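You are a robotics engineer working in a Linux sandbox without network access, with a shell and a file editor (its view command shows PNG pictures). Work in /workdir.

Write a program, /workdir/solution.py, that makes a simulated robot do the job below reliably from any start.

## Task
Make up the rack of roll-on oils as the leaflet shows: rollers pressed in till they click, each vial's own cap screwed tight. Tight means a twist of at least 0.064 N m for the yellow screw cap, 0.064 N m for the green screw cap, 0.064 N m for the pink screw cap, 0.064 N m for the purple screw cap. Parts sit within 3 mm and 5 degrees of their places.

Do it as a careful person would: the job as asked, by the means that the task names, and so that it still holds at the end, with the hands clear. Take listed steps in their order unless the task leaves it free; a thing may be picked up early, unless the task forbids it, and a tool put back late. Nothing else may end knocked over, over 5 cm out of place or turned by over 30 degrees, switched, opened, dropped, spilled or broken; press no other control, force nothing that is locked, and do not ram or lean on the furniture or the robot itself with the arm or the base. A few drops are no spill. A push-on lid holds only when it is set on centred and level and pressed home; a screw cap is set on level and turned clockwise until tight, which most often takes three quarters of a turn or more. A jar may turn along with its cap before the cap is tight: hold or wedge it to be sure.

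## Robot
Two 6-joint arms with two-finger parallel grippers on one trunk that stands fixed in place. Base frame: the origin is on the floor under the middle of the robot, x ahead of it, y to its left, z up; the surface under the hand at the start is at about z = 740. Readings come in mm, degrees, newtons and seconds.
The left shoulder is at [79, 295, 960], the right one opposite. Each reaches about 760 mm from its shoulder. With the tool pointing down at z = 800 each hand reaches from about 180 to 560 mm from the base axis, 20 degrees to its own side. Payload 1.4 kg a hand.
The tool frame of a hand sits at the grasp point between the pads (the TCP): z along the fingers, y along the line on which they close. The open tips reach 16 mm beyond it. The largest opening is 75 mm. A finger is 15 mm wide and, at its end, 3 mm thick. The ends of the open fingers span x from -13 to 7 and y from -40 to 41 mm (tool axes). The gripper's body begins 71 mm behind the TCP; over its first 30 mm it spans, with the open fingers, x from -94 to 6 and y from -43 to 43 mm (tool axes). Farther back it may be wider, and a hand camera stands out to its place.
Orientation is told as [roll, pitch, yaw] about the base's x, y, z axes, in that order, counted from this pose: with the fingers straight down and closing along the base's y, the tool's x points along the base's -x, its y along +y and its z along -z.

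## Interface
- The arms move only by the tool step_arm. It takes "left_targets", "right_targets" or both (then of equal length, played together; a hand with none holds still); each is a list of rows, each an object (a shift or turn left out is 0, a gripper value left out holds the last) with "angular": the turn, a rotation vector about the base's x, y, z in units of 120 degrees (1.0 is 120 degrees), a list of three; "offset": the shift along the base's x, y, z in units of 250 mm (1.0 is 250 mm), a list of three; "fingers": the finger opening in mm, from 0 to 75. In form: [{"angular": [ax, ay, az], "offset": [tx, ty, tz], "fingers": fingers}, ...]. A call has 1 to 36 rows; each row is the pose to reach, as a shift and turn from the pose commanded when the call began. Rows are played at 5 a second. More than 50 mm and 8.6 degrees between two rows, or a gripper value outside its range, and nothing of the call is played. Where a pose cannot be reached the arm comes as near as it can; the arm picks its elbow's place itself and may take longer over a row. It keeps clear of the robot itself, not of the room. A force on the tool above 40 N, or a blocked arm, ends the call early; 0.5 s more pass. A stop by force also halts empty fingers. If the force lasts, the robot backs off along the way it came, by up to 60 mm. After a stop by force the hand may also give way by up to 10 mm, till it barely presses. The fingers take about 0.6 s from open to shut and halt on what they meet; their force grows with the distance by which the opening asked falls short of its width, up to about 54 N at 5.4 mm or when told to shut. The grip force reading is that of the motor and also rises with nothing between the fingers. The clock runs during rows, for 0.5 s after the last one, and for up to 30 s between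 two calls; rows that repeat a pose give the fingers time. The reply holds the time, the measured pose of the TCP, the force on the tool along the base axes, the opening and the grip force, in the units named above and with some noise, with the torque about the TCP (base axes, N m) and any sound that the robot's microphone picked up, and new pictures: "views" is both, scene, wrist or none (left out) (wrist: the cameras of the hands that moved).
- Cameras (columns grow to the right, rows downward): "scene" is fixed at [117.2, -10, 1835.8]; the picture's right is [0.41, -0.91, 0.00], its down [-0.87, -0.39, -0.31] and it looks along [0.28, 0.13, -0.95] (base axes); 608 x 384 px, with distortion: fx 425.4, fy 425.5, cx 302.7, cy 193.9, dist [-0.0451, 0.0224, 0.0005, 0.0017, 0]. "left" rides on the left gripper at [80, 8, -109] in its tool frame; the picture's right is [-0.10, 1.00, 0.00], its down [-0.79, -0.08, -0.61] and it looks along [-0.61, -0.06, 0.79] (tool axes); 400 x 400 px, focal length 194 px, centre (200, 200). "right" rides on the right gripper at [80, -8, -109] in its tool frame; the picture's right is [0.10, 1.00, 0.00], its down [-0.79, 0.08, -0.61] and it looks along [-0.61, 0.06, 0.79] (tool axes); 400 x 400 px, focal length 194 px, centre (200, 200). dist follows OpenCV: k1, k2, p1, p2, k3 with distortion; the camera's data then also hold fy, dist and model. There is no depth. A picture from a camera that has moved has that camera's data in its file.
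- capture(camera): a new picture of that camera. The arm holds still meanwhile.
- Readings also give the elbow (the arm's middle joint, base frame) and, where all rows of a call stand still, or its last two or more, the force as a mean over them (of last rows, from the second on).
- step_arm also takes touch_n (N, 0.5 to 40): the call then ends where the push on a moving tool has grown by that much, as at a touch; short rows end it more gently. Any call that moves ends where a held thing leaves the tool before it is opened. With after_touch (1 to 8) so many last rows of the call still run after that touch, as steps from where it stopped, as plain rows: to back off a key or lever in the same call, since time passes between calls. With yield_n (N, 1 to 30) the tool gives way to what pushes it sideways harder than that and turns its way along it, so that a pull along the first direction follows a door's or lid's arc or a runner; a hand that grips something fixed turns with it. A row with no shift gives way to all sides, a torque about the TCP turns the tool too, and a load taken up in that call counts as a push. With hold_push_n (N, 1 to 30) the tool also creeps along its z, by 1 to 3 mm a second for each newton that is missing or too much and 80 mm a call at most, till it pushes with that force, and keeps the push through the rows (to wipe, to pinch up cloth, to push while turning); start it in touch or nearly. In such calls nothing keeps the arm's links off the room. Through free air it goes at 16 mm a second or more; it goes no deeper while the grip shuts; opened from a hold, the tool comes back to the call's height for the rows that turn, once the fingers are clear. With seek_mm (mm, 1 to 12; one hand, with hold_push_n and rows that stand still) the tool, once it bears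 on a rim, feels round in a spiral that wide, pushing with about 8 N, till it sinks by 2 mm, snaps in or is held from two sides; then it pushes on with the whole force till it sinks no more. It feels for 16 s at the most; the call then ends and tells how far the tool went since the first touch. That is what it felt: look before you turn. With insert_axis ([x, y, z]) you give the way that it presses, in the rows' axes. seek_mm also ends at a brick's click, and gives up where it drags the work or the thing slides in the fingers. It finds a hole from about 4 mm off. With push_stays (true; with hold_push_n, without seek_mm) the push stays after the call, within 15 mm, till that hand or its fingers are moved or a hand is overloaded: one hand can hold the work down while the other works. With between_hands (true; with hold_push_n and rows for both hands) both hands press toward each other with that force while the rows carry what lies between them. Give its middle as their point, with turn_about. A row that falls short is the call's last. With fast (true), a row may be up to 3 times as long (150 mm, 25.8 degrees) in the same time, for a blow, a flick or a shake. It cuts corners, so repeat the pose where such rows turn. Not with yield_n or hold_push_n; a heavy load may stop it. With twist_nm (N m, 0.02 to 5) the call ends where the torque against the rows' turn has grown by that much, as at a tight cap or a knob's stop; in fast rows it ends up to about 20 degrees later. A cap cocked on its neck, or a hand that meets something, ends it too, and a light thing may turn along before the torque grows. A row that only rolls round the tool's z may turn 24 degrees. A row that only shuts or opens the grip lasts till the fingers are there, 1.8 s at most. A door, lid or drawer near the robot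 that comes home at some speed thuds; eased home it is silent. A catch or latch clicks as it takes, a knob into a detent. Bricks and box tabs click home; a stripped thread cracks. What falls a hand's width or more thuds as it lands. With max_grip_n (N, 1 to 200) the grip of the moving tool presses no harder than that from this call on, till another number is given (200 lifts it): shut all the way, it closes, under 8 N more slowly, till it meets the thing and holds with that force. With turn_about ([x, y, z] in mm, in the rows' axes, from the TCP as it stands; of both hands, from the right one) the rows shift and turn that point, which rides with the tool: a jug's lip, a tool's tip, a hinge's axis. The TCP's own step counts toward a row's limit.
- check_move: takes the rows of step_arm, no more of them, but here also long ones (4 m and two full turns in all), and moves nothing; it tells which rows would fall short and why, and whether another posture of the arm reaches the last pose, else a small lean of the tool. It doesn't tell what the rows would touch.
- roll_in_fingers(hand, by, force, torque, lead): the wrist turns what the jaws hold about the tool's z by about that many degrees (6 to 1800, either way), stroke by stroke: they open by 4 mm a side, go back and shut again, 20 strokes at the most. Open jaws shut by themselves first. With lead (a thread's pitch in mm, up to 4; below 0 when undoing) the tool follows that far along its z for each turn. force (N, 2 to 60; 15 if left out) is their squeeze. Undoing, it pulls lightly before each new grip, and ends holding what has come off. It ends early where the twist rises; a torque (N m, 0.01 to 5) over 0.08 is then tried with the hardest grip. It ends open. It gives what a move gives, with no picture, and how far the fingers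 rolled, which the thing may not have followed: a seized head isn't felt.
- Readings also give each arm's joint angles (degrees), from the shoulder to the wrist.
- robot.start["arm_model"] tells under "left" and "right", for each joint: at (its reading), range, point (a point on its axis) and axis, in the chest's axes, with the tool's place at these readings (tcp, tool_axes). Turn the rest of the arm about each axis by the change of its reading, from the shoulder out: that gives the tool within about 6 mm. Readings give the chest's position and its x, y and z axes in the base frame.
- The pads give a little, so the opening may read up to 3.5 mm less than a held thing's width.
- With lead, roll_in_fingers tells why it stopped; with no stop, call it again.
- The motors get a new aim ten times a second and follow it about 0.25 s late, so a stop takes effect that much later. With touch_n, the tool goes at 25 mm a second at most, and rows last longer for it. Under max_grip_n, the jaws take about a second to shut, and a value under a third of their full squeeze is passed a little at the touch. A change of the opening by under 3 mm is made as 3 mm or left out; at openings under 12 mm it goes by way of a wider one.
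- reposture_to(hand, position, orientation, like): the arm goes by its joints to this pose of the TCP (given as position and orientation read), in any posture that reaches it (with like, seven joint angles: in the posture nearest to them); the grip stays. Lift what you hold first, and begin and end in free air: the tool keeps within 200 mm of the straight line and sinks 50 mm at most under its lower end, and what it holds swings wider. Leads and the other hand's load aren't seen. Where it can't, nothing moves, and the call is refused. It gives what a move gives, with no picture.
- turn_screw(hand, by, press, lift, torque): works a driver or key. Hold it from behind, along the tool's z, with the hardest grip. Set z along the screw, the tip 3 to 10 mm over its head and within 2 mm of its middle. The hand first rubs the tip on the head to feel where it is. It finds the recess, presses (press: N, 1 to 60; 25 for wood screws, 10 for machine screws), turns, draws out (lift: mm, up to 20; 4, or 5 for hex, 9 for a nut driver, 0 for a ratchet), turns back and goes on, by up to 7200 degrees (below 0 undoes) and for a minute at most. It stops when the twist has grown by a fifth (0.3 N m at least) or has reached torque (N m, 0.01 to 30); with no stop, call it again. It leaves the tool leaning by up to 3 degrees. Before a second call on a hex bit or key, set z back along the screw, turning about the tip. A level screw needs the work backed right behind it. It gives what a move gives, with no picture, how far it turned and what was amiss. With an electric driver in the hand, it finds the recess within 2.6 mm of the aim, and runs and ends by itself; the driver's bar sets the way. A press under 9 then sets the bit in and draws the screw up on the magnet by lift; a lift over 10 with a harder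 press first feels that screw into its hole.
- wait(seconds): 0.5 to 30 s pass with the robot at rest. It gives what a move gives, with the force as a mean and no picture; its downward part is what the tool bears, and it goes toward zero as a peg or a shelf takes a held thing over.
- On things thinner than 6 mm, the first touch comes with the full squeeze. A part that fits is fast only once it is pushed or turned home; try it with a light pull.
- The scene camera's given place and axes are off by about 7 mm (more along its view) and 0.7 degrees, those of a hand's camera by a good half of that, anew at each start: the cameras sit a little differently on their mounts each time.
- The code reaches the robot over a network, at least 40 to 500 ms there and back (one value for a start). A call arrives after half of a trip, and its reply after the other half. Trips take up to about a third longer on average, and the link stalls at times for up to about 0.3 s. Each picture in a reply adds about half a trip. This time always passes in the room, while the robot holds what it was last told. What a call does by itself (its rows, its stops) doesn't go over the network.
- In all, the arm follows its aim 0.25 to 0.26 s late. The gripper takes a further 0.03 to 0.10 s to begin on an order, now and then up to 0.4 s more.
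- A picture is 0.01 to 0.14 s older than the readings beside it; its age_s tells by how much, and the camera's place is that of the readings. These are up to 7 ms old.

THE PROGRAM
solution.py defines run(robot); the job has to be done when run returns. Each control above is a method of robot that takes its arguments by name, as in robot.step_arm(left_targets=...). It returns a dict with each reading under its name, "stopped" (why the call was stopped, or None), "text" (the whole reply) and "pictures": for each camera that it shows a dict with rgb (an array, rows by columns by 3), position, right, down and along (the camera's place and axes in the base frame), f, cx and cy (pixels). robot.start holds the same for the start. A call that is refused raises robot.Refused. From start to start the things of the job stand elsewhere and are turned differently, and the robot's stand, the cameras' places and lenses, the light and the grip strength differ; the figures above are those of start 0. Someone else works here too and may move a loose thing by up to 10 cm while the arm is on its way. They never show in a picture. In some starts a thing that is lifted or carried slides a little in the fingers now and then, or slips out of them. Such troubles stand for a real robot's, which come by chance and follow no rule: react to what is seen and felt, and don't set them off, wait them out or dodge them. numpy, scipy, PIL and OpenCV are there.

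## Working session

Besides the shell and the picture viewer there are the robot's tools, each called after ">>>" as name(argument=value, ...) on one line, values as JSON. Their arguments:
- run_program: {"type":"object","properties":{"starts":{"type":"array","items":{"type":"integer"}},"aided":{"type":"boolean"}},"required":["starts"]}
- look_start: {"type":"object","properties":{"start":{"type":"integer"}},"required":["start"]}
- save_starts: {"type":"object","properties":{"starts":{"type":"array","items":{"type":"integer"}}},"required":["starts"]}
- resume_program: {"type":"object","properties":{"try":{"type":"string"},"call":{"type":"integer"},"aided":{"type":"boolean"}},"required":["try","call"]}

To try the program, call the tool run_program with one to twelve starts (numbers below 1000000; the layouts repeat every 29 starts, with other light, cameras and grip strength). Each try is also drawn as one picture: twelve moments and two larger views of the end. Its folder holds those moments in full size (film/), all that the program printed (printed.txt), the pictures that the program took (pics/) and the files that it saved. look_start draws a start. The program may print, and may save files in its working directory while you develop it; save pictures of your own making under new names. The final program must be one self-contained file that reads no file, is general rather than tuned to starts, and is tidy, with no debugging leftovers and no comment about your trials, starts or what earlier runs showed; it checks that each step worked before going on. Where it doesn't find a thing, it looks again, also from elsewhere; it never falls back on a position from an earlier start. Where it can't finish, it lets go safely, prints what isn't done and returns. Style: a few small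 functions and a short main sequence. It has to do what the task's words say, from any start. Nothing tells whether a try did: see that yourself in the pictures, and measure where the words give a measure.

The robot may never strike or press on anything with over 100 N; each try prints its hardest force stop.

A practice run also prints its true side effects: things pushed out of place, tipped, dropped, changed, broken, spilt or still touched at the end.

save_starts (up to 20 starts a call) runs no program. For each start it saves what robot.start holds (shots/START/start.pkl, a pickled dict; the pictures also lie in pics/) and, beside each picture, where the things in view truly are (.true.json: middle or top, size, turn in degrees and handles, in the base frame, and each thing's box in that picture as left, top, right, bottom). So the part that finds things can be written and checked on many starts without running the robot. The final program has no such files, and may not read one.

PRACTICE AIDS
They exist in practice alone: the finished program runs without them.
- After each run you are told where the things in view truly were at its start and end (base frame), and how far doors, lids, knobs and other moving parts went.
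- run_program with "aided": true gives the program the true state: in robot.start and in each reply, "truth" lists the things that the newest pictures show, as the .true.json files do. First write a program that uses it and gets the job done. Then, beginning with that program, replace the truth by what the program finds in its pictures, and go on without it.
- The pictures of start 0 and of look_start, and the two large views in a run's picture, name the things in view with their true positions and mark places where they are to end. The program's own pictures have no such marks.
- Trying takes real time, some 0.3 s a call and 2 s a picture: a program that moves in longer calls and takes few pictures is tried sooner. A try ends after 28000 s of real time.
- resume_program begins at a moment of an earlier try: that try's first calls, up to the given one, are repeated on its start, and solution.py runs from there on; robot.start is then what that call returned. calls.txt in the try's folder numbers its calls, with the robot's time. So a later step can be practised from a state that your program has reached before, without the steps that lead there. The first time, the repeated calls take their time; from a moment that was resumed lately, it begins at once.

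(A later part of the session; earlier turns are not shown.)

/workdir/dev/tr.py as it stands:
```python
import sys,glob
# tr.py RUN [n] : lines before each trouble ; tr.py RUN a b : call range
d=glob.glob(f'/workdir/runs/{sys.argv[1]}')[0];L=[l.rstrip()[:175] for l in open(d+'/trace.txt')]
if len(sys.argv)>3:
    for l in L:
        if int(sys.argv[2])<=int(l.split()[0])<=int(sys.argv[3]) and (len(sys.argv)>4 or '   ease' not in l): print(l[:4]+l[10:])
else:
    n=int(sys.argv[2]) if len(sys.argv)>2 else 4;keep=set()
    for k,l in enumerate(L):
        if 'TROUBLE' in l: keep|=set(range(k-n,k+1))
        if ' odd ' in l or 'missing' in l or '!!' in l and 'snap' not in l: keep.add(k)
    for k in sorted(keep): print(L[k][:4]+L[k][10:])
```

>>> run_program(starts=[35,40,19,20,21,23,25,26,30,32,33,56], aided=true)

```text
start 35: the program ran to its end; ended at 1112 s after 450 calls; force stops 0; side effects: none; picture: runs/031_start35/film.png
truly, at the start (base frame, mm): bamboo base middle [395.0, 86.0, 763.0], turned 104.0 degrees; hole plate middle [545.0, -10.0, 756.0], turned -90.0 degrees; yellow oil vial middle [510.0, 157.0, 786.0], turned -78.0 degrees; green oil vial middle [476.0, 245.0, 786.0], turned 12.0 degrees; pink oil vial middle [562.0, 219.0, 786.0], turned 92.0 degrees; purple oil vial middle [427.0, 362.0, 754.0], turned 2.0 degrees; roller insert middle [599.0, -128.0, 760.0], turned 159.0 degrees; yellow screw cap middle [502.0, -329.0, 763.0], turned 45.0 degrees; roller insert middle [602.0, 81.0, 760.0], turned -103.0 degrees; green screw cap middle [552.0, -389.0, 753.0], turned 0.0 degrees; roller insert middle [475.0, -262.0, 760.0], turned 89.0 degrees; pink screw cap middle [651.0, -292.0, 753.0], turned -92.0 degrees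; roller insert middle [400.0, -201.0, 760.0], turned 156.0 degrees; purple screw cap middle [288.0, -303.0, 754.0], turned 95.0 degrees; oil board middle [505.0, -20.0, 744.0], turned -90.0 degrees; roller block middle [560.0, -248.0, 755.0], turned -90.0 degrees
truly, at the end (base frame, mm): bamboo base middle [392.0, 85.0, 763.0], turned 104.0 degrees; hole plate middle [392.0, 86.0, 778.0], turned -76.0 degrees; yellow oil vial middle [411.0, 3.0, 792.0], turned -102.0 degrees; green oil vial middle [398.0, 59.0, 792.0], turned -26.0 degrees; pink oil vial middle [385.0, 113.0, 792.0], turned 61.0 degrees; purple oil vial middle [371.0, 168.0, 792.0], turned -14.0 degrees; roller insert middle [385.0, 113.0, 832.0], turned -165.0 degrees; yellow screw cap middle [502.0, -329.0, 763.0], turned 45.0 degrees; roller insert middle [371.0, 168.0, 834.0], turned -104.0 degrees; green screw cap middle [552.0, -389.0, 753.0], turned 0.0 degrees; roller insert middle [398.0, 59.0, 832.0], turned 124.0 degrees; pink screw cap middle [651.0, -292.0, 753.0], turned -92.0 degrees; roller insert middle [411.0, 3.0, 832.0], turned -175.0 degrees; purple screw cap middle [288.0, -303.0, 754.0], turned 95.0 degrees; oil board middle [506.0, -20.0, 744.0], turned -90.0 degrees
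Trouble: the roller does not click into the purple vial.
Trouble: the roller does not click into the purple vial.
Trouble: the roller does not click into the purple vial.
Trouble: the roller does not click into the purple vial.
Trouble: the roller does not click into the purple vial.
calls 450 t 1112 cpu 108 MB 291

start 40: the program ran to its end; ended at 1754 s after 685 calls; force stops 0; side effects: none; picture: runs/031_start40/film.png
truly, at the start (base frame, mm): bamboo base middle [445.0, 130.0, 763.0], turned -90.0 degrees; hole plate middle [545.0, 140.0, 756.0], turned -90.0 degrees; yellow oil vial middle [334.0, 246.0, 754.0], turned -93.0 degrees; green oil vial middle [446.0, 462.0, 786.0], turned -114.0 degrees; pink oil vial middle [677.0, 344.0, 754.0], turned -87.0 degrees; purple oil vial middle [387.0, 297.0, 786.0], turned 71.0 degrees; roller insert middle [609.0, 55.0, 760.0], turned 31.0 degrees; yellow screw cap middle [479.0, -88.0, 763.0], turned -7.0 degrees; roller insert middle [534.0, -88.0, 760.0], turned 119.0 degrees; green screw cap middle [490.0, -45.0, 763.0], turned -90.0 degrees; roller insert middle [555.0, -201.0, 760.0], turned 88.0 degrees; pink screw cap middle [613.0, -119.0, 763.0], turned -19.0 degrees; roller insert middle [507.0, -224.0, 748.0], turned 24.0 degrees; purple screw cap middle [408.0, -86.0, 763.0], turned 176.0 degrees; oil board middle [505.0, 130.0, 744.0], turned -90.0 degrees
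truly, at the end (base frame, mm): bamboo base middle [447.0, 131.0, 763.0], turned -91.0 degrees; hole plate middle [447.0, 131.0, 778.0], turned -91.0 degrees; green oil vial middle [447.0, 158.0, 792.0], turned 22.0 degrees; pink oil vial middle [446.0, 104.0, 792.0], turned 80.0 degrees; purple oil vial middle [445.0, 49.0, 792.0], turned -166.0 degrees; green screw cap middle [447.0, 158.0, 833.0], turned -72.0 degrees; pink screw cap middle [446.0, 104.0, 833.0], turned 10.0 degrees; purple screw cap middle [445.0, 49.0, 833.0], turned 166.0 degrees
Trouble: the left arm was stopped: stopped in row 5 (left hand): the held thing left the tool; the commanded pose is now the measured one.
The rack is made up.
calls 685 t 1754 cpu 165 MB 392

start 19: the program ran to its end; ended at 1554 s after 620 calls; force stops 0; side effects: none; picture: runs/031_start19/film.png
truly, at the start (base frame, mm): bamboo base middle [434.0, 128.0, 763.0], turned -82.0 degrees; hole plate middle [589.0, 114.0, 756.0], turned 79.0 degrees; yellow oil vial middle [325.0, 329.0, 754.0], turned 90.0 degrees; green oil vial middle [446.0, 416.0, 786.0], turned -177.0 degrees; pink oil vial middle [510.0, 415.0, 786.0], turned 158.0 degrees; purple oil vial middle [467.0, 312.0, 786.0], turned 70.0 degrees; roller insert middle [541.0, -46.0, 760.0], turned 118.0 degrees; yellow screw cap middle [501.0, -252.0, 763.0], turned 77.0 degrees; roller insert middle [618.0, -97.0, 760.0], turned 33.0 degrees; green screw cap middle [490.0, -95.0, 763.0], turned -90.0 degrees; roller insert middle [613.0, -180.0, 760.0], turned -7.0 degrees; pink screw cap middle [640.0, -275.0, 753.0], turned 48.0 degrees; roller insert middle [507.0, -134.0, 760.0], turned 6.0 degrees; purple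 screw cap middle [353.0, -301.0, 754.0], turned 163.0 degrees; oil board middle [505.0, 80.0, 744.0], turned -90.0 degrees; roller block middle [560.0, -148.0, 755.0], turned -90.0 degrees
truly, at the end (base frame, mm): bamboo base middle [435.0, 131.0, 763.0], turned -83.0 degrees; hole plate middle [435.0, 131.0, 778.0], turned 97.0 degrees; yellow oil vial middle [425.0, 215.0, 792.0], turned -130.0 degrees; green oil vial middle [431.0, 160.0, 792.0], turned -51.0 degrees; pink oil vial middle [438.0, 104.0, 792.0], turned -92.0 degrees; purple oil vial middle [444.0, 49.0, 792.0], turned -140.0 degrees; yellow screw cap middle [425.0, 215.0, 833.0], turned 152.0 degrees; green screw cap middle [431.0, 160.0, 833.0], turned -115.0 degrees; pink screw cap middle [438.0, 104.0, 833.0], turned -141.0 degrees; purple screw cap middle [444.0, 49.0, 833.0], turned -153.0 degrees
Trouble: the green cap is no longer where it was.
The rack is made up.
calls 620 t 1553 cpu 123 MB 288

start 20: the program ran to its end; ended at 1790 s after 762 calls; force stops 0; side effects: none; picture: runs/031_start20/film.png
truly, at the start (base frame, mm): bamboo base middle [444.0, 87.0, 763.0], turned -91.0 degrees; hole plate middle [584.0, 156.0, 756.0], turned 93.0 degrees; yellow oil vial middle [438.0, 366.0, 786.0], turned 22.0 degrees; green oil vial middle [340.0, 261.0, 754.0], turned -93.0 degrees; pink oil vial middle [560.0, 410.0, 786.0], turned 63.0 degrees; purple oil vial middle [341.0, 403.0, 754.0], turned 95.0 degrees; roller insert middle [632.0, -17.0, 752.0], turned -100.0 degrees; yellow screw cap middle [645.0, -262.0, 753.0], turned 60.0 degrees; roller insert middle [556.0, -74.0, 765.0], turned 53.0 degrees; green screw cap middle [510.0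, -224.0, 763.0], turned -85.0 degrees; roller insert middle [339.0, -58.0, 748.0], turned 58.0 degrees; pink screw cap middle [357.0, -32.0, 753.0], turned 98.0 degrees; roller insert middle [594.0, -219.0, 757.0], turned 86.0 degrees; purple screw cap middle [430.0, -300.0, 754.0], turned -53.0 degrees; oil board middle [504.0, 86.0, 744.0], turned -91.0 degrees
truly, at the end (base frame, mm): bamboo base middle [445.0, 89.0, 763.0], turned -92.0 degrees; hole plate middle [445.0, 89.0, 778.0], turned 89.0 degrees; yellow oil vial middle [447.0, 174.0, 792.0], turned 179.0 degrees; green oil vial middle [445.0, 118.0, 792.0], turned 22.0 degrees; pink oil vial middle [444.0, 62.0, 792.0], turned -171.0 degrees; purple oil vial middle [442.0, 5.0, 792.0], turned 74.0 degrees; roller insert middle [442.0, 5.0, 832.0], turned 92.0 degrees; yellow screw cap middle [447.0, 174.0, 833.0], turned -164.0 degrees; green screw cap middle [445.0, 118.0, 833.0], turned -44.0 degrees; pink screw cap middle [444.0, 62.0, 833.0], turned -100.0 degrees; purple screw cap middle [442.0, 5.0, 833.0], turned -39.0 degrees
Trouble: the fingers did not close on the roller.
The rack is made up.
calls 762 t 1790 cpu 193 MB 495

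start 21: the program ran to its end; ended at 1145 s after 495 calls; force stops 0; side effects: none; picture: runs/031_start21/film.png
truly, at the start (base frame, mm): bamboo base middle [445.0, 30.0, 763.0], turned -90.0 degrees; hole plate middle [545.0, 40.0, 756.0], turned -90.0 degrees; yellow oil vial middle [472.0, 332.0, 786.0], turned -72.0 degrees; green oil vial middle [409.0, 294.0, 786.0], turned 153.0 degrees; pink oil vial middle [586.0, 283.0, 786.0], turned 6.0 degrees; purple oil vial middle [394.0, 217.0, 786.0], turned -39.0 degrees; roller insert middle [611.0, -19.0, 760.0], turned 157.0 degrees; yellow screw cap middle [466.0, -247.0, 763.0], turned 11.0 degrees; roller insert middle [621.0, -108.0, 760.0], turned 20.0 degrees; green screw cap middle [517.0, -285.0, 763.0], turned -176.0 degrees; roller insert middle [506.0, -121.0, 760.0], turned 156.0 degrees; pink screw cap middle [354.0, -125.0, 753.0], turned -92.0 degrees; roller insert middle [478.0, -302.0, 760.0], turned 52.0 degrees; purple screw cap middle [395.0, -295.0, 763.0], turned -172.0 degrees; oil board middle [505.0, 30.0, 744.0], turned -90.0 degrees
truly, at the end (base frame, mm): bamboo base middle [447.0, 32.0, 763.0], turned -91.0 degrees; hole plate middle [447.0, 32.0, 778.0], turned -91.0 degrees; yellow oil vial middle [448.0, 117.0, 792.0], turned 78.0 degrees; green oil vial middle [447.0, 61.0, 792.0], turned -81.0 degrees; pink oil vial middle [447.0, 5.0, 792.0], turned 142.0 degrees; purple oil vial middle [445.0, -51.0, 792.0], turned 89.0 degrees; yellow screw cap middle [448.0, 117.0, 833.0], turned 48.0 degrees; roller insert middle [445.0, -51.0, 832.0], turned -167.0 degrees; green screw cap middle [447.0, 61.0, 833.0], turned -155.0 degrees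; pink screw cap middle [447.0, 5.0, 833.0], turned -27.0 degrees; purple screw cap middle [445.0, -51.0, 833.0], turned -170.0 degrees
The rack is made up.
calls 495 t 1145 cpu 96 MB 291

start 23: the program ran to its end; ended at 1428 s after 601 calls; force stops 0; side effects: none; picture: runs/031_start23/film.png
truly, at the start (base frame, mm): bamboo base middle [445.0, 80.0, 763.0], turned -90.0 degrees; hole plate middle [545.0, 90.0, 756.0], turned -90.0 degrees; yellow oil vial middle [398.0, 278.0, 786.0], turned -78.0 degrees; green oil vial middle [336.0, 346.0, 754.0], turned 96.0 degrees; pink oil vial middle [509.0, 396.0, 786.0], turned 153.0 degrees; purple oil vial middle [453.0, 267.0, 786.0], turned 75.0 degrees; roller insert middle [604.0, -128.0, 760.0], turned 12.0 degrees; yellow screw cap middle [401.0, -80.0, 763.0], turned 97.0 degrees; roller insert middle [594.0, 9.0, 760.0], turned -32.0 degrees; green screw cap middle [651.0, -205.0, 753.0], turned -94.0 degrees; roller insert middle [542.0, -305.0, 748.0], turned 20.0 degrees; pink screw cap middle [486.0, -249.0, 763.0], turned 14.0 degrees; roller insert middle [503.0, -84.0, 760.0], turned 79.0 degrees; purple screw cap middle [359.0, -170.0, 753.0], turned -90.0 degrees; oil board middle [505.0, 80.0, 744.0], turned -90.0 degrees; roller block middle [560.0, -148.0, 755.0], turned -90.0 degrees
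truly, at the end (base frame, mm): bamboo base middle [446.0, 81.0, 763.0], turned -91.0 degrees; hole plate middle [446.0, 82.0, 778.0], turned -91.0 degrees; yellow oil vial middle [447.0, 166.0, 792.0], turned 79.0 degrees; green oil vial middle [446.0, 111.0, 792.0], turned -158.0 degrees; pink oil vial middle [445.0, 54.0, 792.0], turned -96.0 degrees; purple oil vial middle [444.0, -1.0, 792.0], turned -160.0 degrees; yellow screw cap middle [447.0, 166.0, 833.0], turned 117.0 degrees; green screw cap middle [446.0, 111.0, 833.0], turned -81.0 degrees; pink screw cap middle [445.0, 54.0, 833.0], turned 27.0 degrees; purple screw cap middle [444.0, -1.0, 833.0], turned 54.0 degrees
The rack is made up.
calls 601 t 1428 cpu 129 MB 375

start 25: the program ran to its end; ended at 1911 s after 787 calls; force stops 0; side effects: none; picture: runs/031_start25/film.png
truly, at the start (base frame, mm): bamboo base middle [495.0, 30.0, 763.0], turned -90.0 degrees; hole plate middle [595.0, 40.0, 756.0], turned -90.0 degrees; yellow oil vial middle [439.0, 332.0, 786.0], turned -32.0 degrees; green oil vial middle [495.0, 258.0, 786.0], turned -88.0 degrees; pink oil vial middle [575.0, 222.0, 786.0], turned 119.0 degrees; purple oil vial middle [451.0, 201.0, 786.0], turned 9.0 degrees; roller insert middle [643.0, 93.0, 760.0], turned 68.0 degrees; yellow screw cap middle [565.0, -265.0, 763.0], turned 85.0 degrees; roller insert middle [669.0, -92.0, 760.0], turned -4.0 degrees; green screw cap middle [527.0, -175.0, 763.0], turned 59.0 degrees; roller insert middle [548.0, -11.0, 760.0], turned 68.0 degrees; pink screw cap middle [475.0, -150.0, 763.0], turned -90.0 degrees; roller insert middle [657.0, -193.0, 760.0], turned -176.0 degrees; purple screw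 cap middle [487.0, -267.0, 763.0], turned 113.0 degrees; oil board middle [555.0, 30.0, 744.0], turned -90.0 degrees; roller block middle [610.0, -198.0, 755.0], turned -90.0 degrees
truly, at the end (base frame, mm): bamboo base middle [496.0, 32.0, 763.0], turned -91.0 degrees; hole plate middle [496.0, 33.0, 778.0], turned -91.0 degrees; yellow oil vial middle [498.0, 117.0, 792.0], turned 94.0 degrees; green oil vial middle [496.0, 60.0, 792.0], turned 9.0 degrees; pink oil vial middle [495.0, 4.0, 792.0], turned -138.0 degrees; purple oil vial middle [495.0, -51.0, 792.0], turned 91.0 degrees; yellow screw cap middle [498.0, 117.0, 833.0], turned 135.0 degrees; roller insert middle [495.0, -51.0, 832.0], turned 130.0 degrees; green screw cap middle [496.0, 60.0, 833.0], turned 19.0 degrees; pink screw cap middle [495.0, 4.0, 833.0], turned -114.0 degrees; purple screw cap middle [495.0, -51.0, 833.0], turned 75.0 degrees
Trouble: the left arm was stopped: stopped in row 5 (left hand): the held thing left the tool; the commanded pose is now the measured one.
Trouble: the roller is no longer where it was.
Trouble: the right arm was stopped: stopped in row 5 (right hand): the held thing left the tool; the commanded pose is now the measured one.
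The rack is made up.
calls 787 t 1911 cpu 173 MB 394

start 26: the program ran to its end; ended at 1108 s after 499 calls; force stops 0; side effects: none; picture: runs/031_start26/film.png
truly, at the start (base frame, mm): bamboo base middle [445.0, 80.0, 763.0], turned -90.0 degrees; hole plate middle [592.0, 125.0, 756.0], turned 82.0 degrees; yellow oil vial middle [454.0, 383.0, 786.0], turned -129.0 degrees; green oil vial middle [514.0, 185.0, 786.0], turned -111.0 degrees; pink oil vial middle [612.0, 363.0, 786.0], turned 28.0 degrees; purple oil vial middle [504.0, 235.0, 786.0], turned 8.0 degrees; roller insert middle [535.0, -45.0, 760.0], turned 82.0 degrees; yellow screw cap middle [494.0, -136.0, 763.0], turned 92.0 degrees; roller insert middle [598.0, -40.0, 760.0], turned -78.0 degrees; green screw cap middle [522.0, 73.0, 763.0], turned -116.0 degrees; roller insert middle [519.0, 143.0, 760.0], turned -76.0 degrees; pink screw cap middle [425.0, -100.0, 763.0], turned -90.0 degrees; roller insert middle [487.0, -219.0, 760.0], turned -17.0 degrees; purple screw cap middle [425.0, -214.0, 763.0], turned 41.0 degrees
truly, at the end (base frame, mm): bamboo base middle [446.0, 82.0, 763.0], turned -91.0 degrees; hole plate middle [445.0, 83.0, 778.0], turned 89.0 degrees; yellow oil vial middle [447.0, 168.0, 792.0], turned 12.0 degrees; green oil vial middle [446.0, 112.0, 792.0], turned 84.0 degrees; pink oil vial middle [444.0, 55.0, 792.0], turned 126.0 degrees; purple oil vial middle [443.0, 0.0, 792.0], turned 156.0 degrees; yellow screw cap middle [447.0, 168.0, 833.0], turned 147.0 degrees; roller insert middle [443.0, 0.0, 832.0], turned 113.0 degrees; green screw cap middle [446.0, 112.0, 833.0], turned -116.0 degrees; pink screw cap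 middle [444.0, 55.0, 833.0], turned -95.0 degrees; purple screw cap middle [443.0, 0.0, 833.0], turned 61.0 degrees
The rack is made up.
calls 499 t 1108 cpu 90 MB 275

start 30: the program ran to its end; ended at 1433 s after 627 calls; force stops 0; side effects: none; picture: runs/031_start30/film.png
truly, at the start (base frame, mm): bamboo base middle [445.0, 30.0, 763.0], turned -90.0 degrees; hole plate middle [569.0, 37.0, 756.0], turned 91.0 degrees; yellow oil vial middle [409.0, 338.0, 786.0], turned 146.0 degrees; green oil vial middle [429.0, 266.0, 786.0], turned 86.0 degrees; pink oil vial middle [498.0, 257.0, 786.0], turned -155.0 degrees; purple oil vial middle [457.0, 184.0, 786.0], turned -178.0 degrees; roller insert middle [566.0, 177.0, 760.0], turned 138.0 degrees; yellow screw cap middle [657.0, -264.0, 753.0], turned -80.0 degrees; roller insert middle [646.0, 35.0, 751.0], turned -116.0 degrees; green screw cap middle [348.0, -157.0, 753.0], turned 101.0 degrees; roller insert middle [509.0, -146.0, 760.0], turned 33.0 degrees; pink screw cap middle [353.0, 164.0, 753.0], turned -96.0 degrees; roller insert middle [503.0, -282.0, 760.0], turned -168.0 degrees; purple screw cap middle [373.0, -331.0, 753.0], turned 143.0 degrees; oil board middle [505.0, 30.0, 744.0], turned -90.0 degrees; roller block middle [560.0, -198.0, 755.0], turned -90.0 degrees
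truly, at the end (base frame, mm): bamboo base middle [446.0, 32.0, 763.0], turned -91.0 degrees; hole plate middle [446.0, 32.0, 778.0], turned 89.0 degrees; yellow oil vial middle [447.0, 115.0, 792.0], turned -57.0 degrees; green oil vial middle [446.0, 61.0, 792.0], turned -114.0 degrees; pink oil vial middle [445.0, 5.0, 792.0], turned -96.0 degrees; purple oil vial middle [443.0, -51.0, 792.0], turned -70.0 degrees; roller insert middle [445.0, 5.0, 832.0], turned -157.0 degrees; yellow screw cap middle [447.0, 115.0, 833.0], turned -117.0 degrees; roller insert middle [443.0, -51.0, 832.0], turned 47.0 degrees; green screw cap middle [446.0, 61.0, 833.0], turned -48.0 degrees; pink screw cap middle [445.0, 5.0, 833.0], turned 22.0 degrees; purple screw cap middle [443.0, -51.0, 833.0], turned 153.0 degrees
Trouble: the roller is no longer where it was.
The rack is made up.
calls 627 t 1433 cpu 117 MB 298

start 32: the program ran to its end; ended at 1078 s after 423 calls; force stops 0; side effects: none; picture: runs/031_start32/film.png
truly, at the start (base frame, mm): bamboo base middle [441.0, 169.0, 763.0], turned 100.0 degrees; hole plate middle [545.0, 190.0, 756.0], turned -90.0 degrees; yellow oil vial middle [342.0, 391.0, 754.0], turned -89.0 degrees; green oil vial middle [456.0, 518.0, 786.0], turned 36.0 degrees; pink oil vial middle [604.0, 452.0, 786.0], turned -60.0 degrees; purple oil vial middle [339.0, 287.0, 754.0], turned 95.0 degrees; roller insert middle [668.0, -8.0, 748.0], turned 37.0 degrees; yellow screw cap middle [652.0, -159.0, 753.0], turned 76.0 degrees; roller insert middle [602.0, 203.0, 760.0], turned 161.0 degrees; green screw cap middle [490.0, 5.0, 763.0], turned -90.0 degrees; roller insert middle [488.0, -128.0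, 760.0], turned -176.0 degrees; pink screw cap middle [413.0, 0.0, 763.0], turned -135.0 degrees; roller insert middle [634.0, -97.0, 751.0], turned 94.0 degrees; purple screw cap middle [380.0, -205.0, 754.0], turned 33.0 degrees; oil board middle [505.0, 180.0, 744.0], turned -90.0 degrees
truly, at the end (base frame, mm): bamboo base middle [442.0, 170.0, 763.0], turned 100.0 degrees; hole plate middle [442.0, 170.0, 778.0], turned -80.0 degrees; yellow oil vial middle [457.0, 87.0, 792.0], turned 145.0 degrees; green oil vial middle [447.0, 143.0, 792.0], turned 1.0 degrees; pink oil vial middle [436.0, 198.0, 792.0], turned -87.0 degrees; purple oil vial middle [427.0, 252.0, 792.0], turned -13.0 degrees; roller insert middle [668.0, -8.0, 748.0], turned 37.0 degrees; yellow screw cap middle [652.0, -159.0, 753.0], turned 76.0 degrees; roller insert middle [447.0, 143.0, 832.0], turned 151.0 degrees; green screw cap middle [490.0, 5.0, 763.0], turned -90.0 degrees; roller insert middle [457.0, 87.0, 832.0], turned -150.0 degrees; pink screw cap middle [413.0, 0.0, 763.0], turned -135.0 degrees; roller insert middle [436.0, 198.0, 832.0], turned 170.0 degrees; purple screw cap middle [380.0, -205.0, 754.0], turned 33.0 degrees; roller block middle [560.0, -48.0, 755.0], turned -90.0 degrees; oil board middle [505.0, 180.0, 744.0], turned -90.0 degrees
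Trouble: there is no way to look at the roller.
Trouble: there is no way to look at the roller.
Trouble: there is no way to look at the roller.
Trouble: there is no way to look at the roller.
Trouble: there is no way to look at the roller.
calls 423 t 1077 cpu 129 MB 288

start 33: the program ran to its end; ended at 1594 s after 675 calls; force stops 0; side effects: none; picture: runs/031_start33/film.png
truly, at the start (base frame, mm): bamboo base middle [452.0, 197.0, 763.0], turned 103.0 degrees; hole plate middle [584.0, 273.0, 756.0], turned -86.0 degrees; yellow oil vial middle [339.0, 457.0, 754.0], turned 90.0 degrees; green oil vial middle [436.0, 378.0, 786.0], turned 12.0 degrees; pink oil vial middle [532.0, 548.0, 777.0], turned -10.0 degrees; purple oil vial middle [419.0, 515.0, 786.0], turned 175.0 degrees; roller insert middle [514.0, 10.0, 758.0], turned -137.0 degrees; yellow screw cap middle [521.0, -192.0, 753.0], turned -166.0 degrees; roller insert middle [606.0, -18.0, 760.0], turned 81.0 degrees; green screw cap middle [465.0, -111.0, 763.0], turned 10.0 degrees; roller insert middle [651.0, -47.0, 748.0], turned -113.0 degrees; pink screw cap middle [505.0, -64.0, 763.0], turned -47.0 degrees; roller insert middle [461.0, -43.0, 760.0], turned -81.0 degrees; purple screw cap middle [333.0, -23.0, 754.0], turned -145.0 degrees; oil board middle [505.0, 180.0, 744.0], turned -90.0 degrees; roller block middle [560.0, -48.0, 755.0], turned -90.0 degrees
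truly, at the end (base frame, mm): bamboo base middle [453.0, 199.0, 763.0], turned 102.0 degrees; hole plate middle [452.0, 199.0, 778.0], turned -78.0 degrees; green oil vial middle [458.0, 173.0, 792.0], turned 174.0 degrees; pink oil vial middle [446.0, 227.0, 792.0], turned 129.0 degrees; purple oil vial middle [434.0, 282.0, 792.0], turned -30.0 degrees; yellow screw cap middle [470.0, 118.0, 833.0], turned 28.0 degrees; green screw cap middle [458.0, 173.0, 833.0], turned 38.0 degrees; pink screw cap middle [446.0, 227.0, 833.0], turned -18.0 degrees; purple screw cap middle [434.0, 282.0, 833.0], turned -93.0 degrees
Trouble: the roller is no longer where it was.
The rack is made up.
calls 675 t 1594 cpu 151 MB 388

start 56: the program ran to its end; ended at 3102 s after 1321 calls; force stops 0; side effects: none; picture: runs/031_start56/film.png
truly, at the start (base frame, mm): bamboo base middle [495.0, 30.0, 763.0], turned -90.0 degrees; hole plate middle [595.0, 40.0, 756.0], turned -90.0 degrees; yellow oil vial middle [515.0, 280.0, 786.0], turned 75.0 degrees; green oil vial middle [465.0, 265.0, 786.0], turned 125.0 degrees; pink oil vial middle [597.0, 351.0, 786.0], turned -167.0 degrees; purple oil vial middle [460.0, 188.0, 786.0], turned 46.0 degrees; roller insert middle [698.0, -39.0, 751.0], turned 179.0 degrees; yellow screw cap middle [538.0, -167.0, 763.0], turned 99.0 degrees; roller insert middle [655.0, 51.0, 760.0], turned -175.0 degrees; green screw cap middle [475.0, -132.0, 763.0], turned 64.0 degrees; roller insert middle [424.0, -120.0, 748.0], turned -179.0 degrees; pink screw cap middle [661.0, -308.0, 763.0], turned -89.0 degrees; roller insert middle [507.0, -350.0, 748.0], turned -70.0 degrees; purple screw cap middle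 [444.0, -263.0, 763.0], turned 60.0 degrees; roller block middle [610.0, -198.0, 755.0], turned -90.0 degrees; oil board middle [555.0, 30.0, 744.0], turned -90.0 degrees
truly, at the end (base frame, mm): bamboo base middle [497.0, 32.0, 763.0], turned -91.0 degrees; hole plate middle [498.0, 32.0, 778.0], turned -91.0 degrees; yellow oil vial middle [498.0, 116.0, 792.0], turned -129.0 degrees; green oil vial middle [498.0, 60.0, 792.0], turned -145.0 degrees; pink oil vial middle [498.0, 3.0, 792.0], turned 11.0 degrees; purple oil vial middle [495.0, -53.0, 792.0], turned -171.0 degrees; roller insert middle [495.0, -53.0, 832.0], turned 7.0 degrees; yellow screw cap middle [498.0, 116.0, 833.0], turned 158.0 degrees; green screw cap middle [498.0, 60.0, 833.0], turned 51.0 degrees; pink screw cap middle [498.0, 3.0, 833.0], turned 19.0 degrees; purple screw cap middle [495.0, -53.0, 833.0], turned 81.0 degrees
Trouble: the roller does not stand up.
Trouble: the roller does not stand up.
Trouble: the roller does not stand up.
The rack is made up.
calls 1321 t 3102 cpu 356 MB 435
```

```bash
cd /workdir/dev; python3 tr.py 031_start35 9 | head -60
```

```text
 242   look base [54.  3.] err [0. 1.]
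 244   look base [62.  5.] err [-0.7  1.3]
 246   look base [49.  1.] err [-0.4  2. ]
 247     ease [375.8 167.4 849.4] off [-0.7  0.   0.1] [ 0.1 -0.   0. ]
 248     ease [375.8 167.4 852.9] off [-1.1 -0.6  0.3] [-0.   0.2 -0.1]
 250     press 8 off [-4.1  0.9  1.9] F [-0.9  0.1  9.7]
 251     press 15 off [-5.5  1.6  0.5] F [-2.1 -0.4 14.2]
 252     press 21 off [-13.    1.9  -2.7] F [-2.  -1.8 19.2]
 253     press 26 off [-14.6   1.9  -3.6] F [-1.7 -0.9 24.6]
 256 TROUBLE the roller does not click into the purple vial.
 295   look base [53.  3.] err [0.  0.3]
 297   look base [69.  4.] err [0.2 0.9]
 299   look base [47.  0.] err [0.1 1. ]
 300     ease [375.6 166.4 849.4] off [-0.   0.4  0.2] [ 0.  -0.1  0. ]
 301     ease [375.6 166.4 852.9] off [-0.2 -0.1 -0.2] [-0.1  0.2 -0. ]
 303     press 8 off [-1.4  1.2  1.6] F [-0.9  0.4  8.6]
 304     press 15 off [-6.9  1.5 -0.9] F [-2.   0.3 13.5]
 305     press 21 off [-13.2   2.5  -4.1] F [-3.   0.4 18.9]
 306     press 26 off [-14.8   3.1  -5. ] F [-1.1 -1.2 23.5]
 309 TROUBLE the roller does not click into the purple vial.
 342   look base [53.  3.] err [0.6 0.6]
 344   look base [61.  4.] err [0.6 1.1]
 346   look base [44.  0.] err [0.8 1.3]
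 347     ease [375.2 166.7 849.4] off [-0.2  0.5 -0.3] [-0.1  0.1  0.1]
 348     ease [375.2 166.7 852.9] off [-0.2  0.4 -0.4] [0.1 0.1 0.3]
 350     press 8 off [-6.3  1.2  0.3] F [-1.6  1.2  8.2]
 351     press 15 off [-7.3  1.7 -0.8] F [-1.4  0.5 14. ]
 352     press 21 off [-12.7   3.2  -3.8] F [-1.3 -1.5 19.6]
 353     press 26 off [-14.5   3.4  -4.4] F [-2.  -0.7 23.1]
 356 TROUBLE the roller does not click into the purple vial.
 389   look base [50.  2.] err [0.6 0.7]
 391   look base [66.  4.] err [0.2 1.3]
 393   look base [47.  0.] err [0.6 1.4]
 394     ease [375.1 166.9 849.4] off [0.1 0.4 0.1] [-0.   0.1  0.1]
 395     ease [375.1 166.9 852.9] off [-0.9  0.5 -1.6] [0.2 0.3 0.1]
 397     press 8 off [-5.4  2.3 -0.1] F [-2.1  0.7  8.4]
 398     press 15 off [-8.1  1.5 -1.8] F [-1.4  0.5 13.8]
 399     press 21 off [-12.9   3.4  -4.4] F [-1.9 -0.3 18. ]
 400     press 26 off [-14.    3.5  -5.2] F [-1.6 -1.4 22. ]
 403 TROUBLE the roller does not click into the purple vial.
 436   look base [51.  2.] err [0.8 0.3]
 438   look base [65.  4.] err [0.4 0.7]
 440   look base [40.  0.] err [0.6 0.8]
 441     ease [374.3 166.4 849.4] off [-0.4  0.1  0.1] [0.1 0.1 0. ]
 442     ease [374.3 166.4 852.9] off [-0.5  0.5 -0.5] [-0.   0.1  0. ]
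 444     press 8 off [-5.1  2.4  1. ] F [ 0.4 -1.2  8.9]
 445     press 15 off [-9.3  2.3 -1.4] F [-2.5  0.1 13.9]
 446     press 21 off [-13.3   2.6  -3.8] F [-2.7  0.6 18.7]
 447     press 26 off [-14.3   3.4  -4.6] F [-1.2 -0.7 24.3]
 450 TROUBLE the roller does not click into the purple vial.
```

```bash
cd /workdir/dev; for s in 40 25 19; do echo "== $s"; python3 tr.py 031_start$s 7; done
```

```text
== 40
 170   release pink vial [320.8 101.4 740.6]
 172 plan pink vial left lean 10 cost 0  -> goal
 175   locate pink vial [323. 101. 777.] T0 | true T0 err [-0.7 -1.1  0. ] q 0.46
 177   locate pink vial [323. 101. 777.] T0 | true T0 err [-0.6 -1.1  0. ] q 0.42
 179     ease [321.6 102.5 793.7] off [0.4 0.2 0. ] [ 0.1 -0.1 -0.1]
 181    !! None stopped in row 5 (left hand): the held thing left the tool; the commanded pose is now the measured one
 181   pick opening 1.4 true-est in tool [ 7.7  1.  44.1] T0/0
 181 TROUBLE the left arm was stopped: stopped in row 5 (left hand): the held thing left the tool; the commanded pose is now the measured one.
 380    !! pop None
== 25
  37 SURVEY {'board': [556.0, 27.0, -90.0], 'block': [609.0, -202.0, 89.0], 'base': [496.0, 27.0, 270.0], 'plate': [597.0, 37.0, 89.0]}
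  37 plan plate left lean 30 cost 0  -> goal
  40   locate plate [596.  37. 756.] T0 | true T0 err [ 0.1  0.1 -0. ] [82. 30.]
  42   locate plate [597.  39. 756.] T0 | true T0 err [0.4 1.8 0. ] [78. 30.]
  44     ease [590.7  38.7 771.1] off [-0.4 -0.6  0. ] [-0.  -0.1 -0. ]
  46    !! None stopped in row 5 (left hand): the held thing left the tool; the commanded pose is now the measured one
  46   pick opening 0.0 true-est in tool [23.4 -3.1 40.3] T0/0
  46 TROUBLE the left arm was stopped: stopped in row 5 (left hand): the held thing left the tool; the commanded pose is now the measured one.
 250     press 15 off [-1.9  0.  -2.5] F [ 1.1 -0.8 15.8]
 251     press 21 off [-2.4  0.1 -4.2] F [-1.3  0.7 19.1]
 252   release roller [495.6  55.5 821.1]
 254 STEP fit_roller pink
 254 plan roller right lean 30 cost 0  -> goal
 257   locate roller [ 658. -196.  760.] T0 | true T0 err [2.2 0.9 0. ] q 0.72
 259   locate roller [ 658. -196.  760.] T0 | true T0 err [ 13.8 -40.2   0. ] q -0.56
 259 TROUBLE the roller is no longer where it was.
 296   rack ['vial roller!', 'vial roller!', 'vial', 'vial']
 296 plan roller right lean 30 cost 0  -> goal
 298   locate roller [ 645. -156.  760.] T0 | true T0 err [ 0.6 -0.6  0. ] q 0.76
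 300   locate roller [ 645. -156.  760.] T0 | true T0 err [ 0.8 -0.6  0. ] q 0.73
 302     ease [ 638.  -156.1  775.2] off [ 0.1 -0.6  0.2] [-0.2 -0.1 -0. ]
 304    !! None stopped in row 5 (right hand): the held thing left the tool; the commanded pose is now the measured one
 304   pick opening 0.0 true-est in tool [21.7  2.1 36.8] T0/0
 304 TROUBLE the right arm was stopped: stopped in row 5 (right hand): the held thing left the tool; the commanded pose is now the measured one.
 337   odd roller [ 653. -167.  758.] T135 | true T90 err [-0.1 -0.2  1.2]
== 19
  37   odd yellow vial [325. 329. 754.] T90 | true T90 err [-3.3  0.3  0.5]
 354     press 28 off [-3.   0.9 -7.3] F [ 1.3  0.1 24.6]
 359   stroke left lean 0 180 28 lag [1.3, 1.33, 1.07] T [0.05, 0.09, 0.08] F [24.4, 23.6, 24.3] o 24.7 z [-7.3 -6.3 -6.  -7.6]
 361   look base [52. 15.] err [-1.2  0.2]
 361   seated yellow cap [425. 212. 837.] T0 | true T0 err [ 0.3 -0.4  4. ] q 0.64
 361 STEP screw_cap green
 361 plan green cap left lean 30 cost 0  -> goal
 363   locate green cap [491. -97. 764.] T0 | true T0 err [ -2.3 -70.5   0.5] q -0.15
 363 TROUBLE the green cap is no longer where it was.
```

```bash
cd /workdir/dev; python3 tr.py 031_start40 360 400 x; echo; python3 tr.py 031_start35 208 256 x
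```

```text
 362   locate roller [ 556. -198.  760.] T0 | true T0 err [-2.1 -1.8  0. ] q 0.57
 364   locate roller [ 556. -198.  760.] T0 | true T0 err [-2.2 -1.8  0. ] q 0.54
 366     ease [ 556.1 -204.9  775.8] off [-1.1  0.4 -2.1] [-0.1  0.2 -0. ]
 369   load 15.4 true-est in tool [-1.9 -1.6  0.7] T0/0
 369   pick opening 15.4 true-est in tool [-1.9 -1.6  0.7] T0/0
 371   load 15.4 true-est in tool [-1.4 -0.5 -0.2] T1/0
 371   look base [74. 18.] err [-2.1 -1.3]
 373   load 15.4 true-est in tool [-1.4  0.3 -0.3] T0/0
 373   look base [67. 20.] err [-2.  -1.9]
 373   AIM ERROR roller [-0.7 -1.8] z 0.8 target [1.3 2.9]
 374     ease [441.7  99.7 859.4] off [-0.1  0.1 -0.8] [ 0.   0.  -0.1]
 375     ease [441.7  99.7 847.4] off [0.7 1.7 0.7] [ 0.3 -0.3  0. ]
 376     press 8 off [-0.3  0.7 -0.8] F [-1.  -1.3  7.2]
 377     press 15 off [-1.9 -1.2 -2.9] F [-2.3 -2.3 11.7]
 378    !! snap None
 378     press 21 off [-3.7 -1.  -5.7] F [-1.5 -1.8 18.7]
 379     press 26 off [-4.  -1.  -5.8] F [ 0.2  0.  20.2]
 380    !! pop None
 380   release roller [444.9 104.5 821.8]
 382 STEP fit_roller purple
 382 plan roller left lean 40 cost 0  -> [ 320. -100.  740.] T0
 385   locate roller [610.  58. 760.] T0 | true T0 err [-1.6 -1.8  0. ] q 0.57
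 387   locate roller [610.  58. 760.] T0 | true T0 err [-1.7 -1.8  0. ] q 0.40
 389     ease [602.7  63.1 773.7] off [-1.   0.1 -1.2] [ 0.1  0.1 -0. ]
 392   load 15.4 true-est in tool [-0.9  2.3 -0.7] T0/0
 392   pick opening 15.4 true-est in tool [-0.9  2.3 -0.7] T0/0
 394     ease [315.  -91.4 762.5] off [-1.2 -0.3  0.2] [ 0.2 -0.  -0.1]
 394   release roller [ 318.8 -100.2  739.2]
 396 plan roller left lean 15 cost 0  -> goal
 398   locate roller [ 318. -100.  751.] T0 | true T0 err [-2.7 -1.4  0. ] q 0.58
 400   locate roller [ 319. -100.  751.] T0 | true T0 err [-2.5 -1.3  0. ] q 0.51

 208   load 15.5 true-est in tool [-1.3 -0.1 -0.2] T1/1
 208   look base [40.  0.] err [-0.6 -0.2]
 208   AIM ERROR roller [1.4 0.7] z 0.7 target [-0.7  0. ]
 209     ease [385.2 106.7 859.5] off [-0.8 -0.8 -0.5] [-0.2  0.3 -0.1]
 210     ease [385.2 106.7 847.5] off [-0.1  0.1  0.4] [0.1 0.3 0.1]
 211     press 8 off [-1.1 -0.5 -1.3] F [-0.3  1.1  8.2]
 212     press 15 off [-3.  -1.8 -3.4] F [-0.8 -0.8 14.1]
 213    !! snap None
 213     press 21 off [-3.6 -3.2 -5.7] F [-0.3 -0.1 20.2]
 214     press 26 off [-5.2 -3.3 -6.7] F [-0.7  0.3 20.2]
 215   release roller [388.4 111.4 819.6]
 217 STEP fit_roller purple
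 217 plan roller left lean 30 cost 0  -> goal
 220   locate roller [602.  80. 760.] T0 | true T0 err [-0.2  0.   0. ] q 0.64
 222   locate roller [602.  79. 760.] T0 | true T0 err [ 0.  -0.6  0. ] q 0.58
 224     ease [595.7  82.2 775.2] off [-0.3  0.6 -0.6] [ 0.2  0.1 -0.1]
 227   load 15.4 true-est in tool [-0.5  0.2 -0.8] T0/1
 227   pick opening 15.4 true-est in tool [-0.5  0.2 -0.8] T0/1
 229   load 15.4 true-est in tool [-1.3  0.9 -0.7] T0/0
 229   look base [29. 19.] err [-0.5  0.2]
 231   load 15.4 true-est in tool [-1.  -0.3 -1.4] T1/0
 231   look base [32. 17.] err [-0.1  0.7]
 231   AIM ERROR roller [ 0.6 -1.2] z 1.7 target [-0.5  0.8]
 232     ease [369.6 169.9 859.3] off [-1.   0.7 -0.9] [0.1 0.4 0. ]
 233     ease [369.6 169.9 847.3] off [-0.3  0.4  0.6] [0.2 0.  0.1]
 234     press 8 off [-2.5  1.  -0.3] F [-0.9  0.4  9.5]
 235     press 15 off [-9.5  2.7 -2.9] F [-2.6 -0.1 16.3]
 236     press 21 off [-17.6   4.6  -7.1] F [-1.6 -1.4 21.9]
 237     press 26 off [-19.5   5.6  -9.4] F [-2.3 -0.7 22.5]
 238   release roller [372.  167.6 820.5]
 242   look base [54.  3.] err [0. 1.]
 244   look base [62.  5.] err [-0.7  1.3]
 246   look base [49.  1.] err [-0.4  2. ]
 247     ease [375.8 167.4 849.4] off [-0.7  0.   0.1] [ 0.1 -0.   0. ]
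 248     ease [375.8 167.4 852.9] off [-1.1 -0.6  0.3] [-0.   0.2 -0.1]
 250     press 8 off [-4.1  0.9  1.9] F [-0.9  0.1  9.7]
 251     press 15 off [-5.5  1.6  0.5] F [-2.1 -0.4 14.2]
 252     press 21 off [-13.    1.9  -2.7] F [-2.  -1.8 19.2]
 253     press 26 off [-14.6   1.9  -3.6] F [-1.7 -0.9 24.6]
 256 TROUBLE the roller does not click into the purple vial.
```

```bash
cd /workdir/dev; for s in 20 30 33 32; do echo "== $s"; python3 tr.py 031_start$s 6 | head -14; done; cat rp.py | head -50
```

```text
== 20
 269   release roller [320.7 -99.6 739.8]
 271 plan roller left lean 10 cost 0  -> goal
 274   locate roller [ 321. -100.  751.] T0 | true T0 err [-1.1 -0.1  0. ] q 0.54
 276   locate roller [ 322. -100.  751.] T0 | true T0 err [-1.  -0.1  0. ] q 0.54
 278     ease [319.9 -96.8 768. ] off [-0.4  0.5 -1. ] [0.  0.1 0. ]
 279   pick opening 0.0
 279 TROUBLE the fingers did not close on the roller.
== 30
 211   pick opening 15.6 true-est in tool [-1.1  0.5  0.3] T2/0
 213     ease [ 414.2 -172.5  772.8] off [ 1.  -0.2 -0.1] [ 0.2 -0.1  0.2]
 213   release roller [ 421.  -180.1  747.9]
 215 plan roller right lean 10 cost 0  -> goal
 218   locate roller [ 421. -181.  760.] T0 | true T0 err [-0.4 -1.2  0. ] q 0.82
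 220   locate roller [ 421. -181.  760.] T0 | true T71 err [ 8.6 69.8  2. ] q -0.65
 220 TROUBLE the roller is no longer where it was.
== 33
 262     press 21 off [-0.8  0.1 -2.7] F [ 1.6 -0.8 19.6]
 263   release roller [461.5 171.5 820.7]
 265 STEP fit_roller pink
 265 plan roller right lean 35 cost 0  -> [320. 160. 740.] T0
 268   locate roller [609. -18. 760.] T0 | true T0 err [ 0.3 -1.3  0. ] q 0.59
 270   locate roller [609. -18. 760.] T0 | true T0 err [  2.4 -52.3   0. ] q -0.67
 270 TROUBLE the roller is no longer where it was.
== 32
  37   odd roller [673. -10. 749.] T135 | true T90 err [ 3.3 -1.9  1.2]
 293    !! snap None
 293     press 15 off [-0.7  0.1 -0.1] F [-0.5 -0.2 15.5]
 294     press 21 off [-1.2  0.7 -0.9] F [-0.5  0.  20.3]
 295   release roller [436.8 199.  821.6]
 297 STEP fit_roller purple
 297   look round roller T 135
 297 TROUBLE there is no way to look at the roller.
 333 SURVEY {'block': [561.0, -48.0, 90.0], 'board': [507.0, 180.0, -90.0], 'base': [444.0, 170.0, 100.0]}
 333   rack ['vial roller!', 'vial roller!', 'vial roller!', 'vial']
 333   odd roller [670. -10. 749.] T135 | true T90 err [ 0.8 -1.9  1.2]
 333   look round roller T 135
 333 TROUBLE there is no way to look at the roller.
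 363 SURVEY {'block': [561.0, -48.0, 89.0], 'board': [507.0, 180.0, -90.0], 'base': [444.0, 170.0, 100.0]}
from off import *
import glob
class Run:
    def __init__(s,name):
        s.dir=f'/workdir/runs/{name}';D=pickle.load(open(s.dir+'/log.pkl','rb'));s.log,s.first=D['log'],D['first'];s.N={n['call']:n for n in D['notes']}
        F=sorted(glob.glob(s.dir+'/pics/*.png'),key=lambda f:int(os.path.basename(f).split('_')[0]));F=[f for f in F if not os.path.basename(f).startswith('000')];s.F=dict(zip(sorted(s.N)[::-1],F[::-1]))
    def o(s,call): return s.log[call-s.first]['o']
    def truth(s,call): return s.o(call).get('truth') or []
    def pic(s,call):
        n=s.N[call];f=[s.F[call]]
        p=Picture(n['side'],cv2.imread(f[0])[...,::-1].copy(),n['q'],n['opening'],n['cast']);p.place(n['tool'],n['camera']);p.n=n;p.call=call;return p
    def room(s,call):
        n=s.N[call];c=Calibration()
        for k,B in n['boxes'].items(): c.set_box(k,(*B[:2,3],np.degrees(np.arctan2(B[1,0],B[0,0]))))
        c.plate_seated='plate' not in n['boxes'];r=Room(c);r.leaflet=n['leaflet'];r.parts=[Part(*p) for p in n['parts']];return r
def sheet(ims,cols,out='../view/a.png'):
    while len(ims)%cols: ims.append(ims[0]*0)
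    cv2.imwrite(out,np.vstack([np.hstack(ims[k:k+cols]) for k in range(0,len(ims),cols)]))
def label(im,t): im=np.ascontiguousarray(im);cv2.putText(im,t,(3,14),0,.45,(0,255,255),1,cv2.LINE_AA);return im
def bench_of(path):
    class U(pickle.Unpickler):
        def persistent_load(s,k): return None if k in('robot','refused') else getattr(lib,k[6:])
    return U(open(path,'rb')).load()
if __name__=='__main__':
    ims=[];layers=sys.argv[1].split(',')
    for a in sys.argv[2:]:
        if '_' in a: R=Run(a);continue
        p=R.pic(int(a));ims.append(label(p.rgb[...,::-1],f'{a} {p.cast.round(2)}'))
        if layers!=['-']: ims.append((np.dstack([p.layers[k] for k in (layers*3)[:3]])*255).astype('u1'))
    sheet(ims,4)
```

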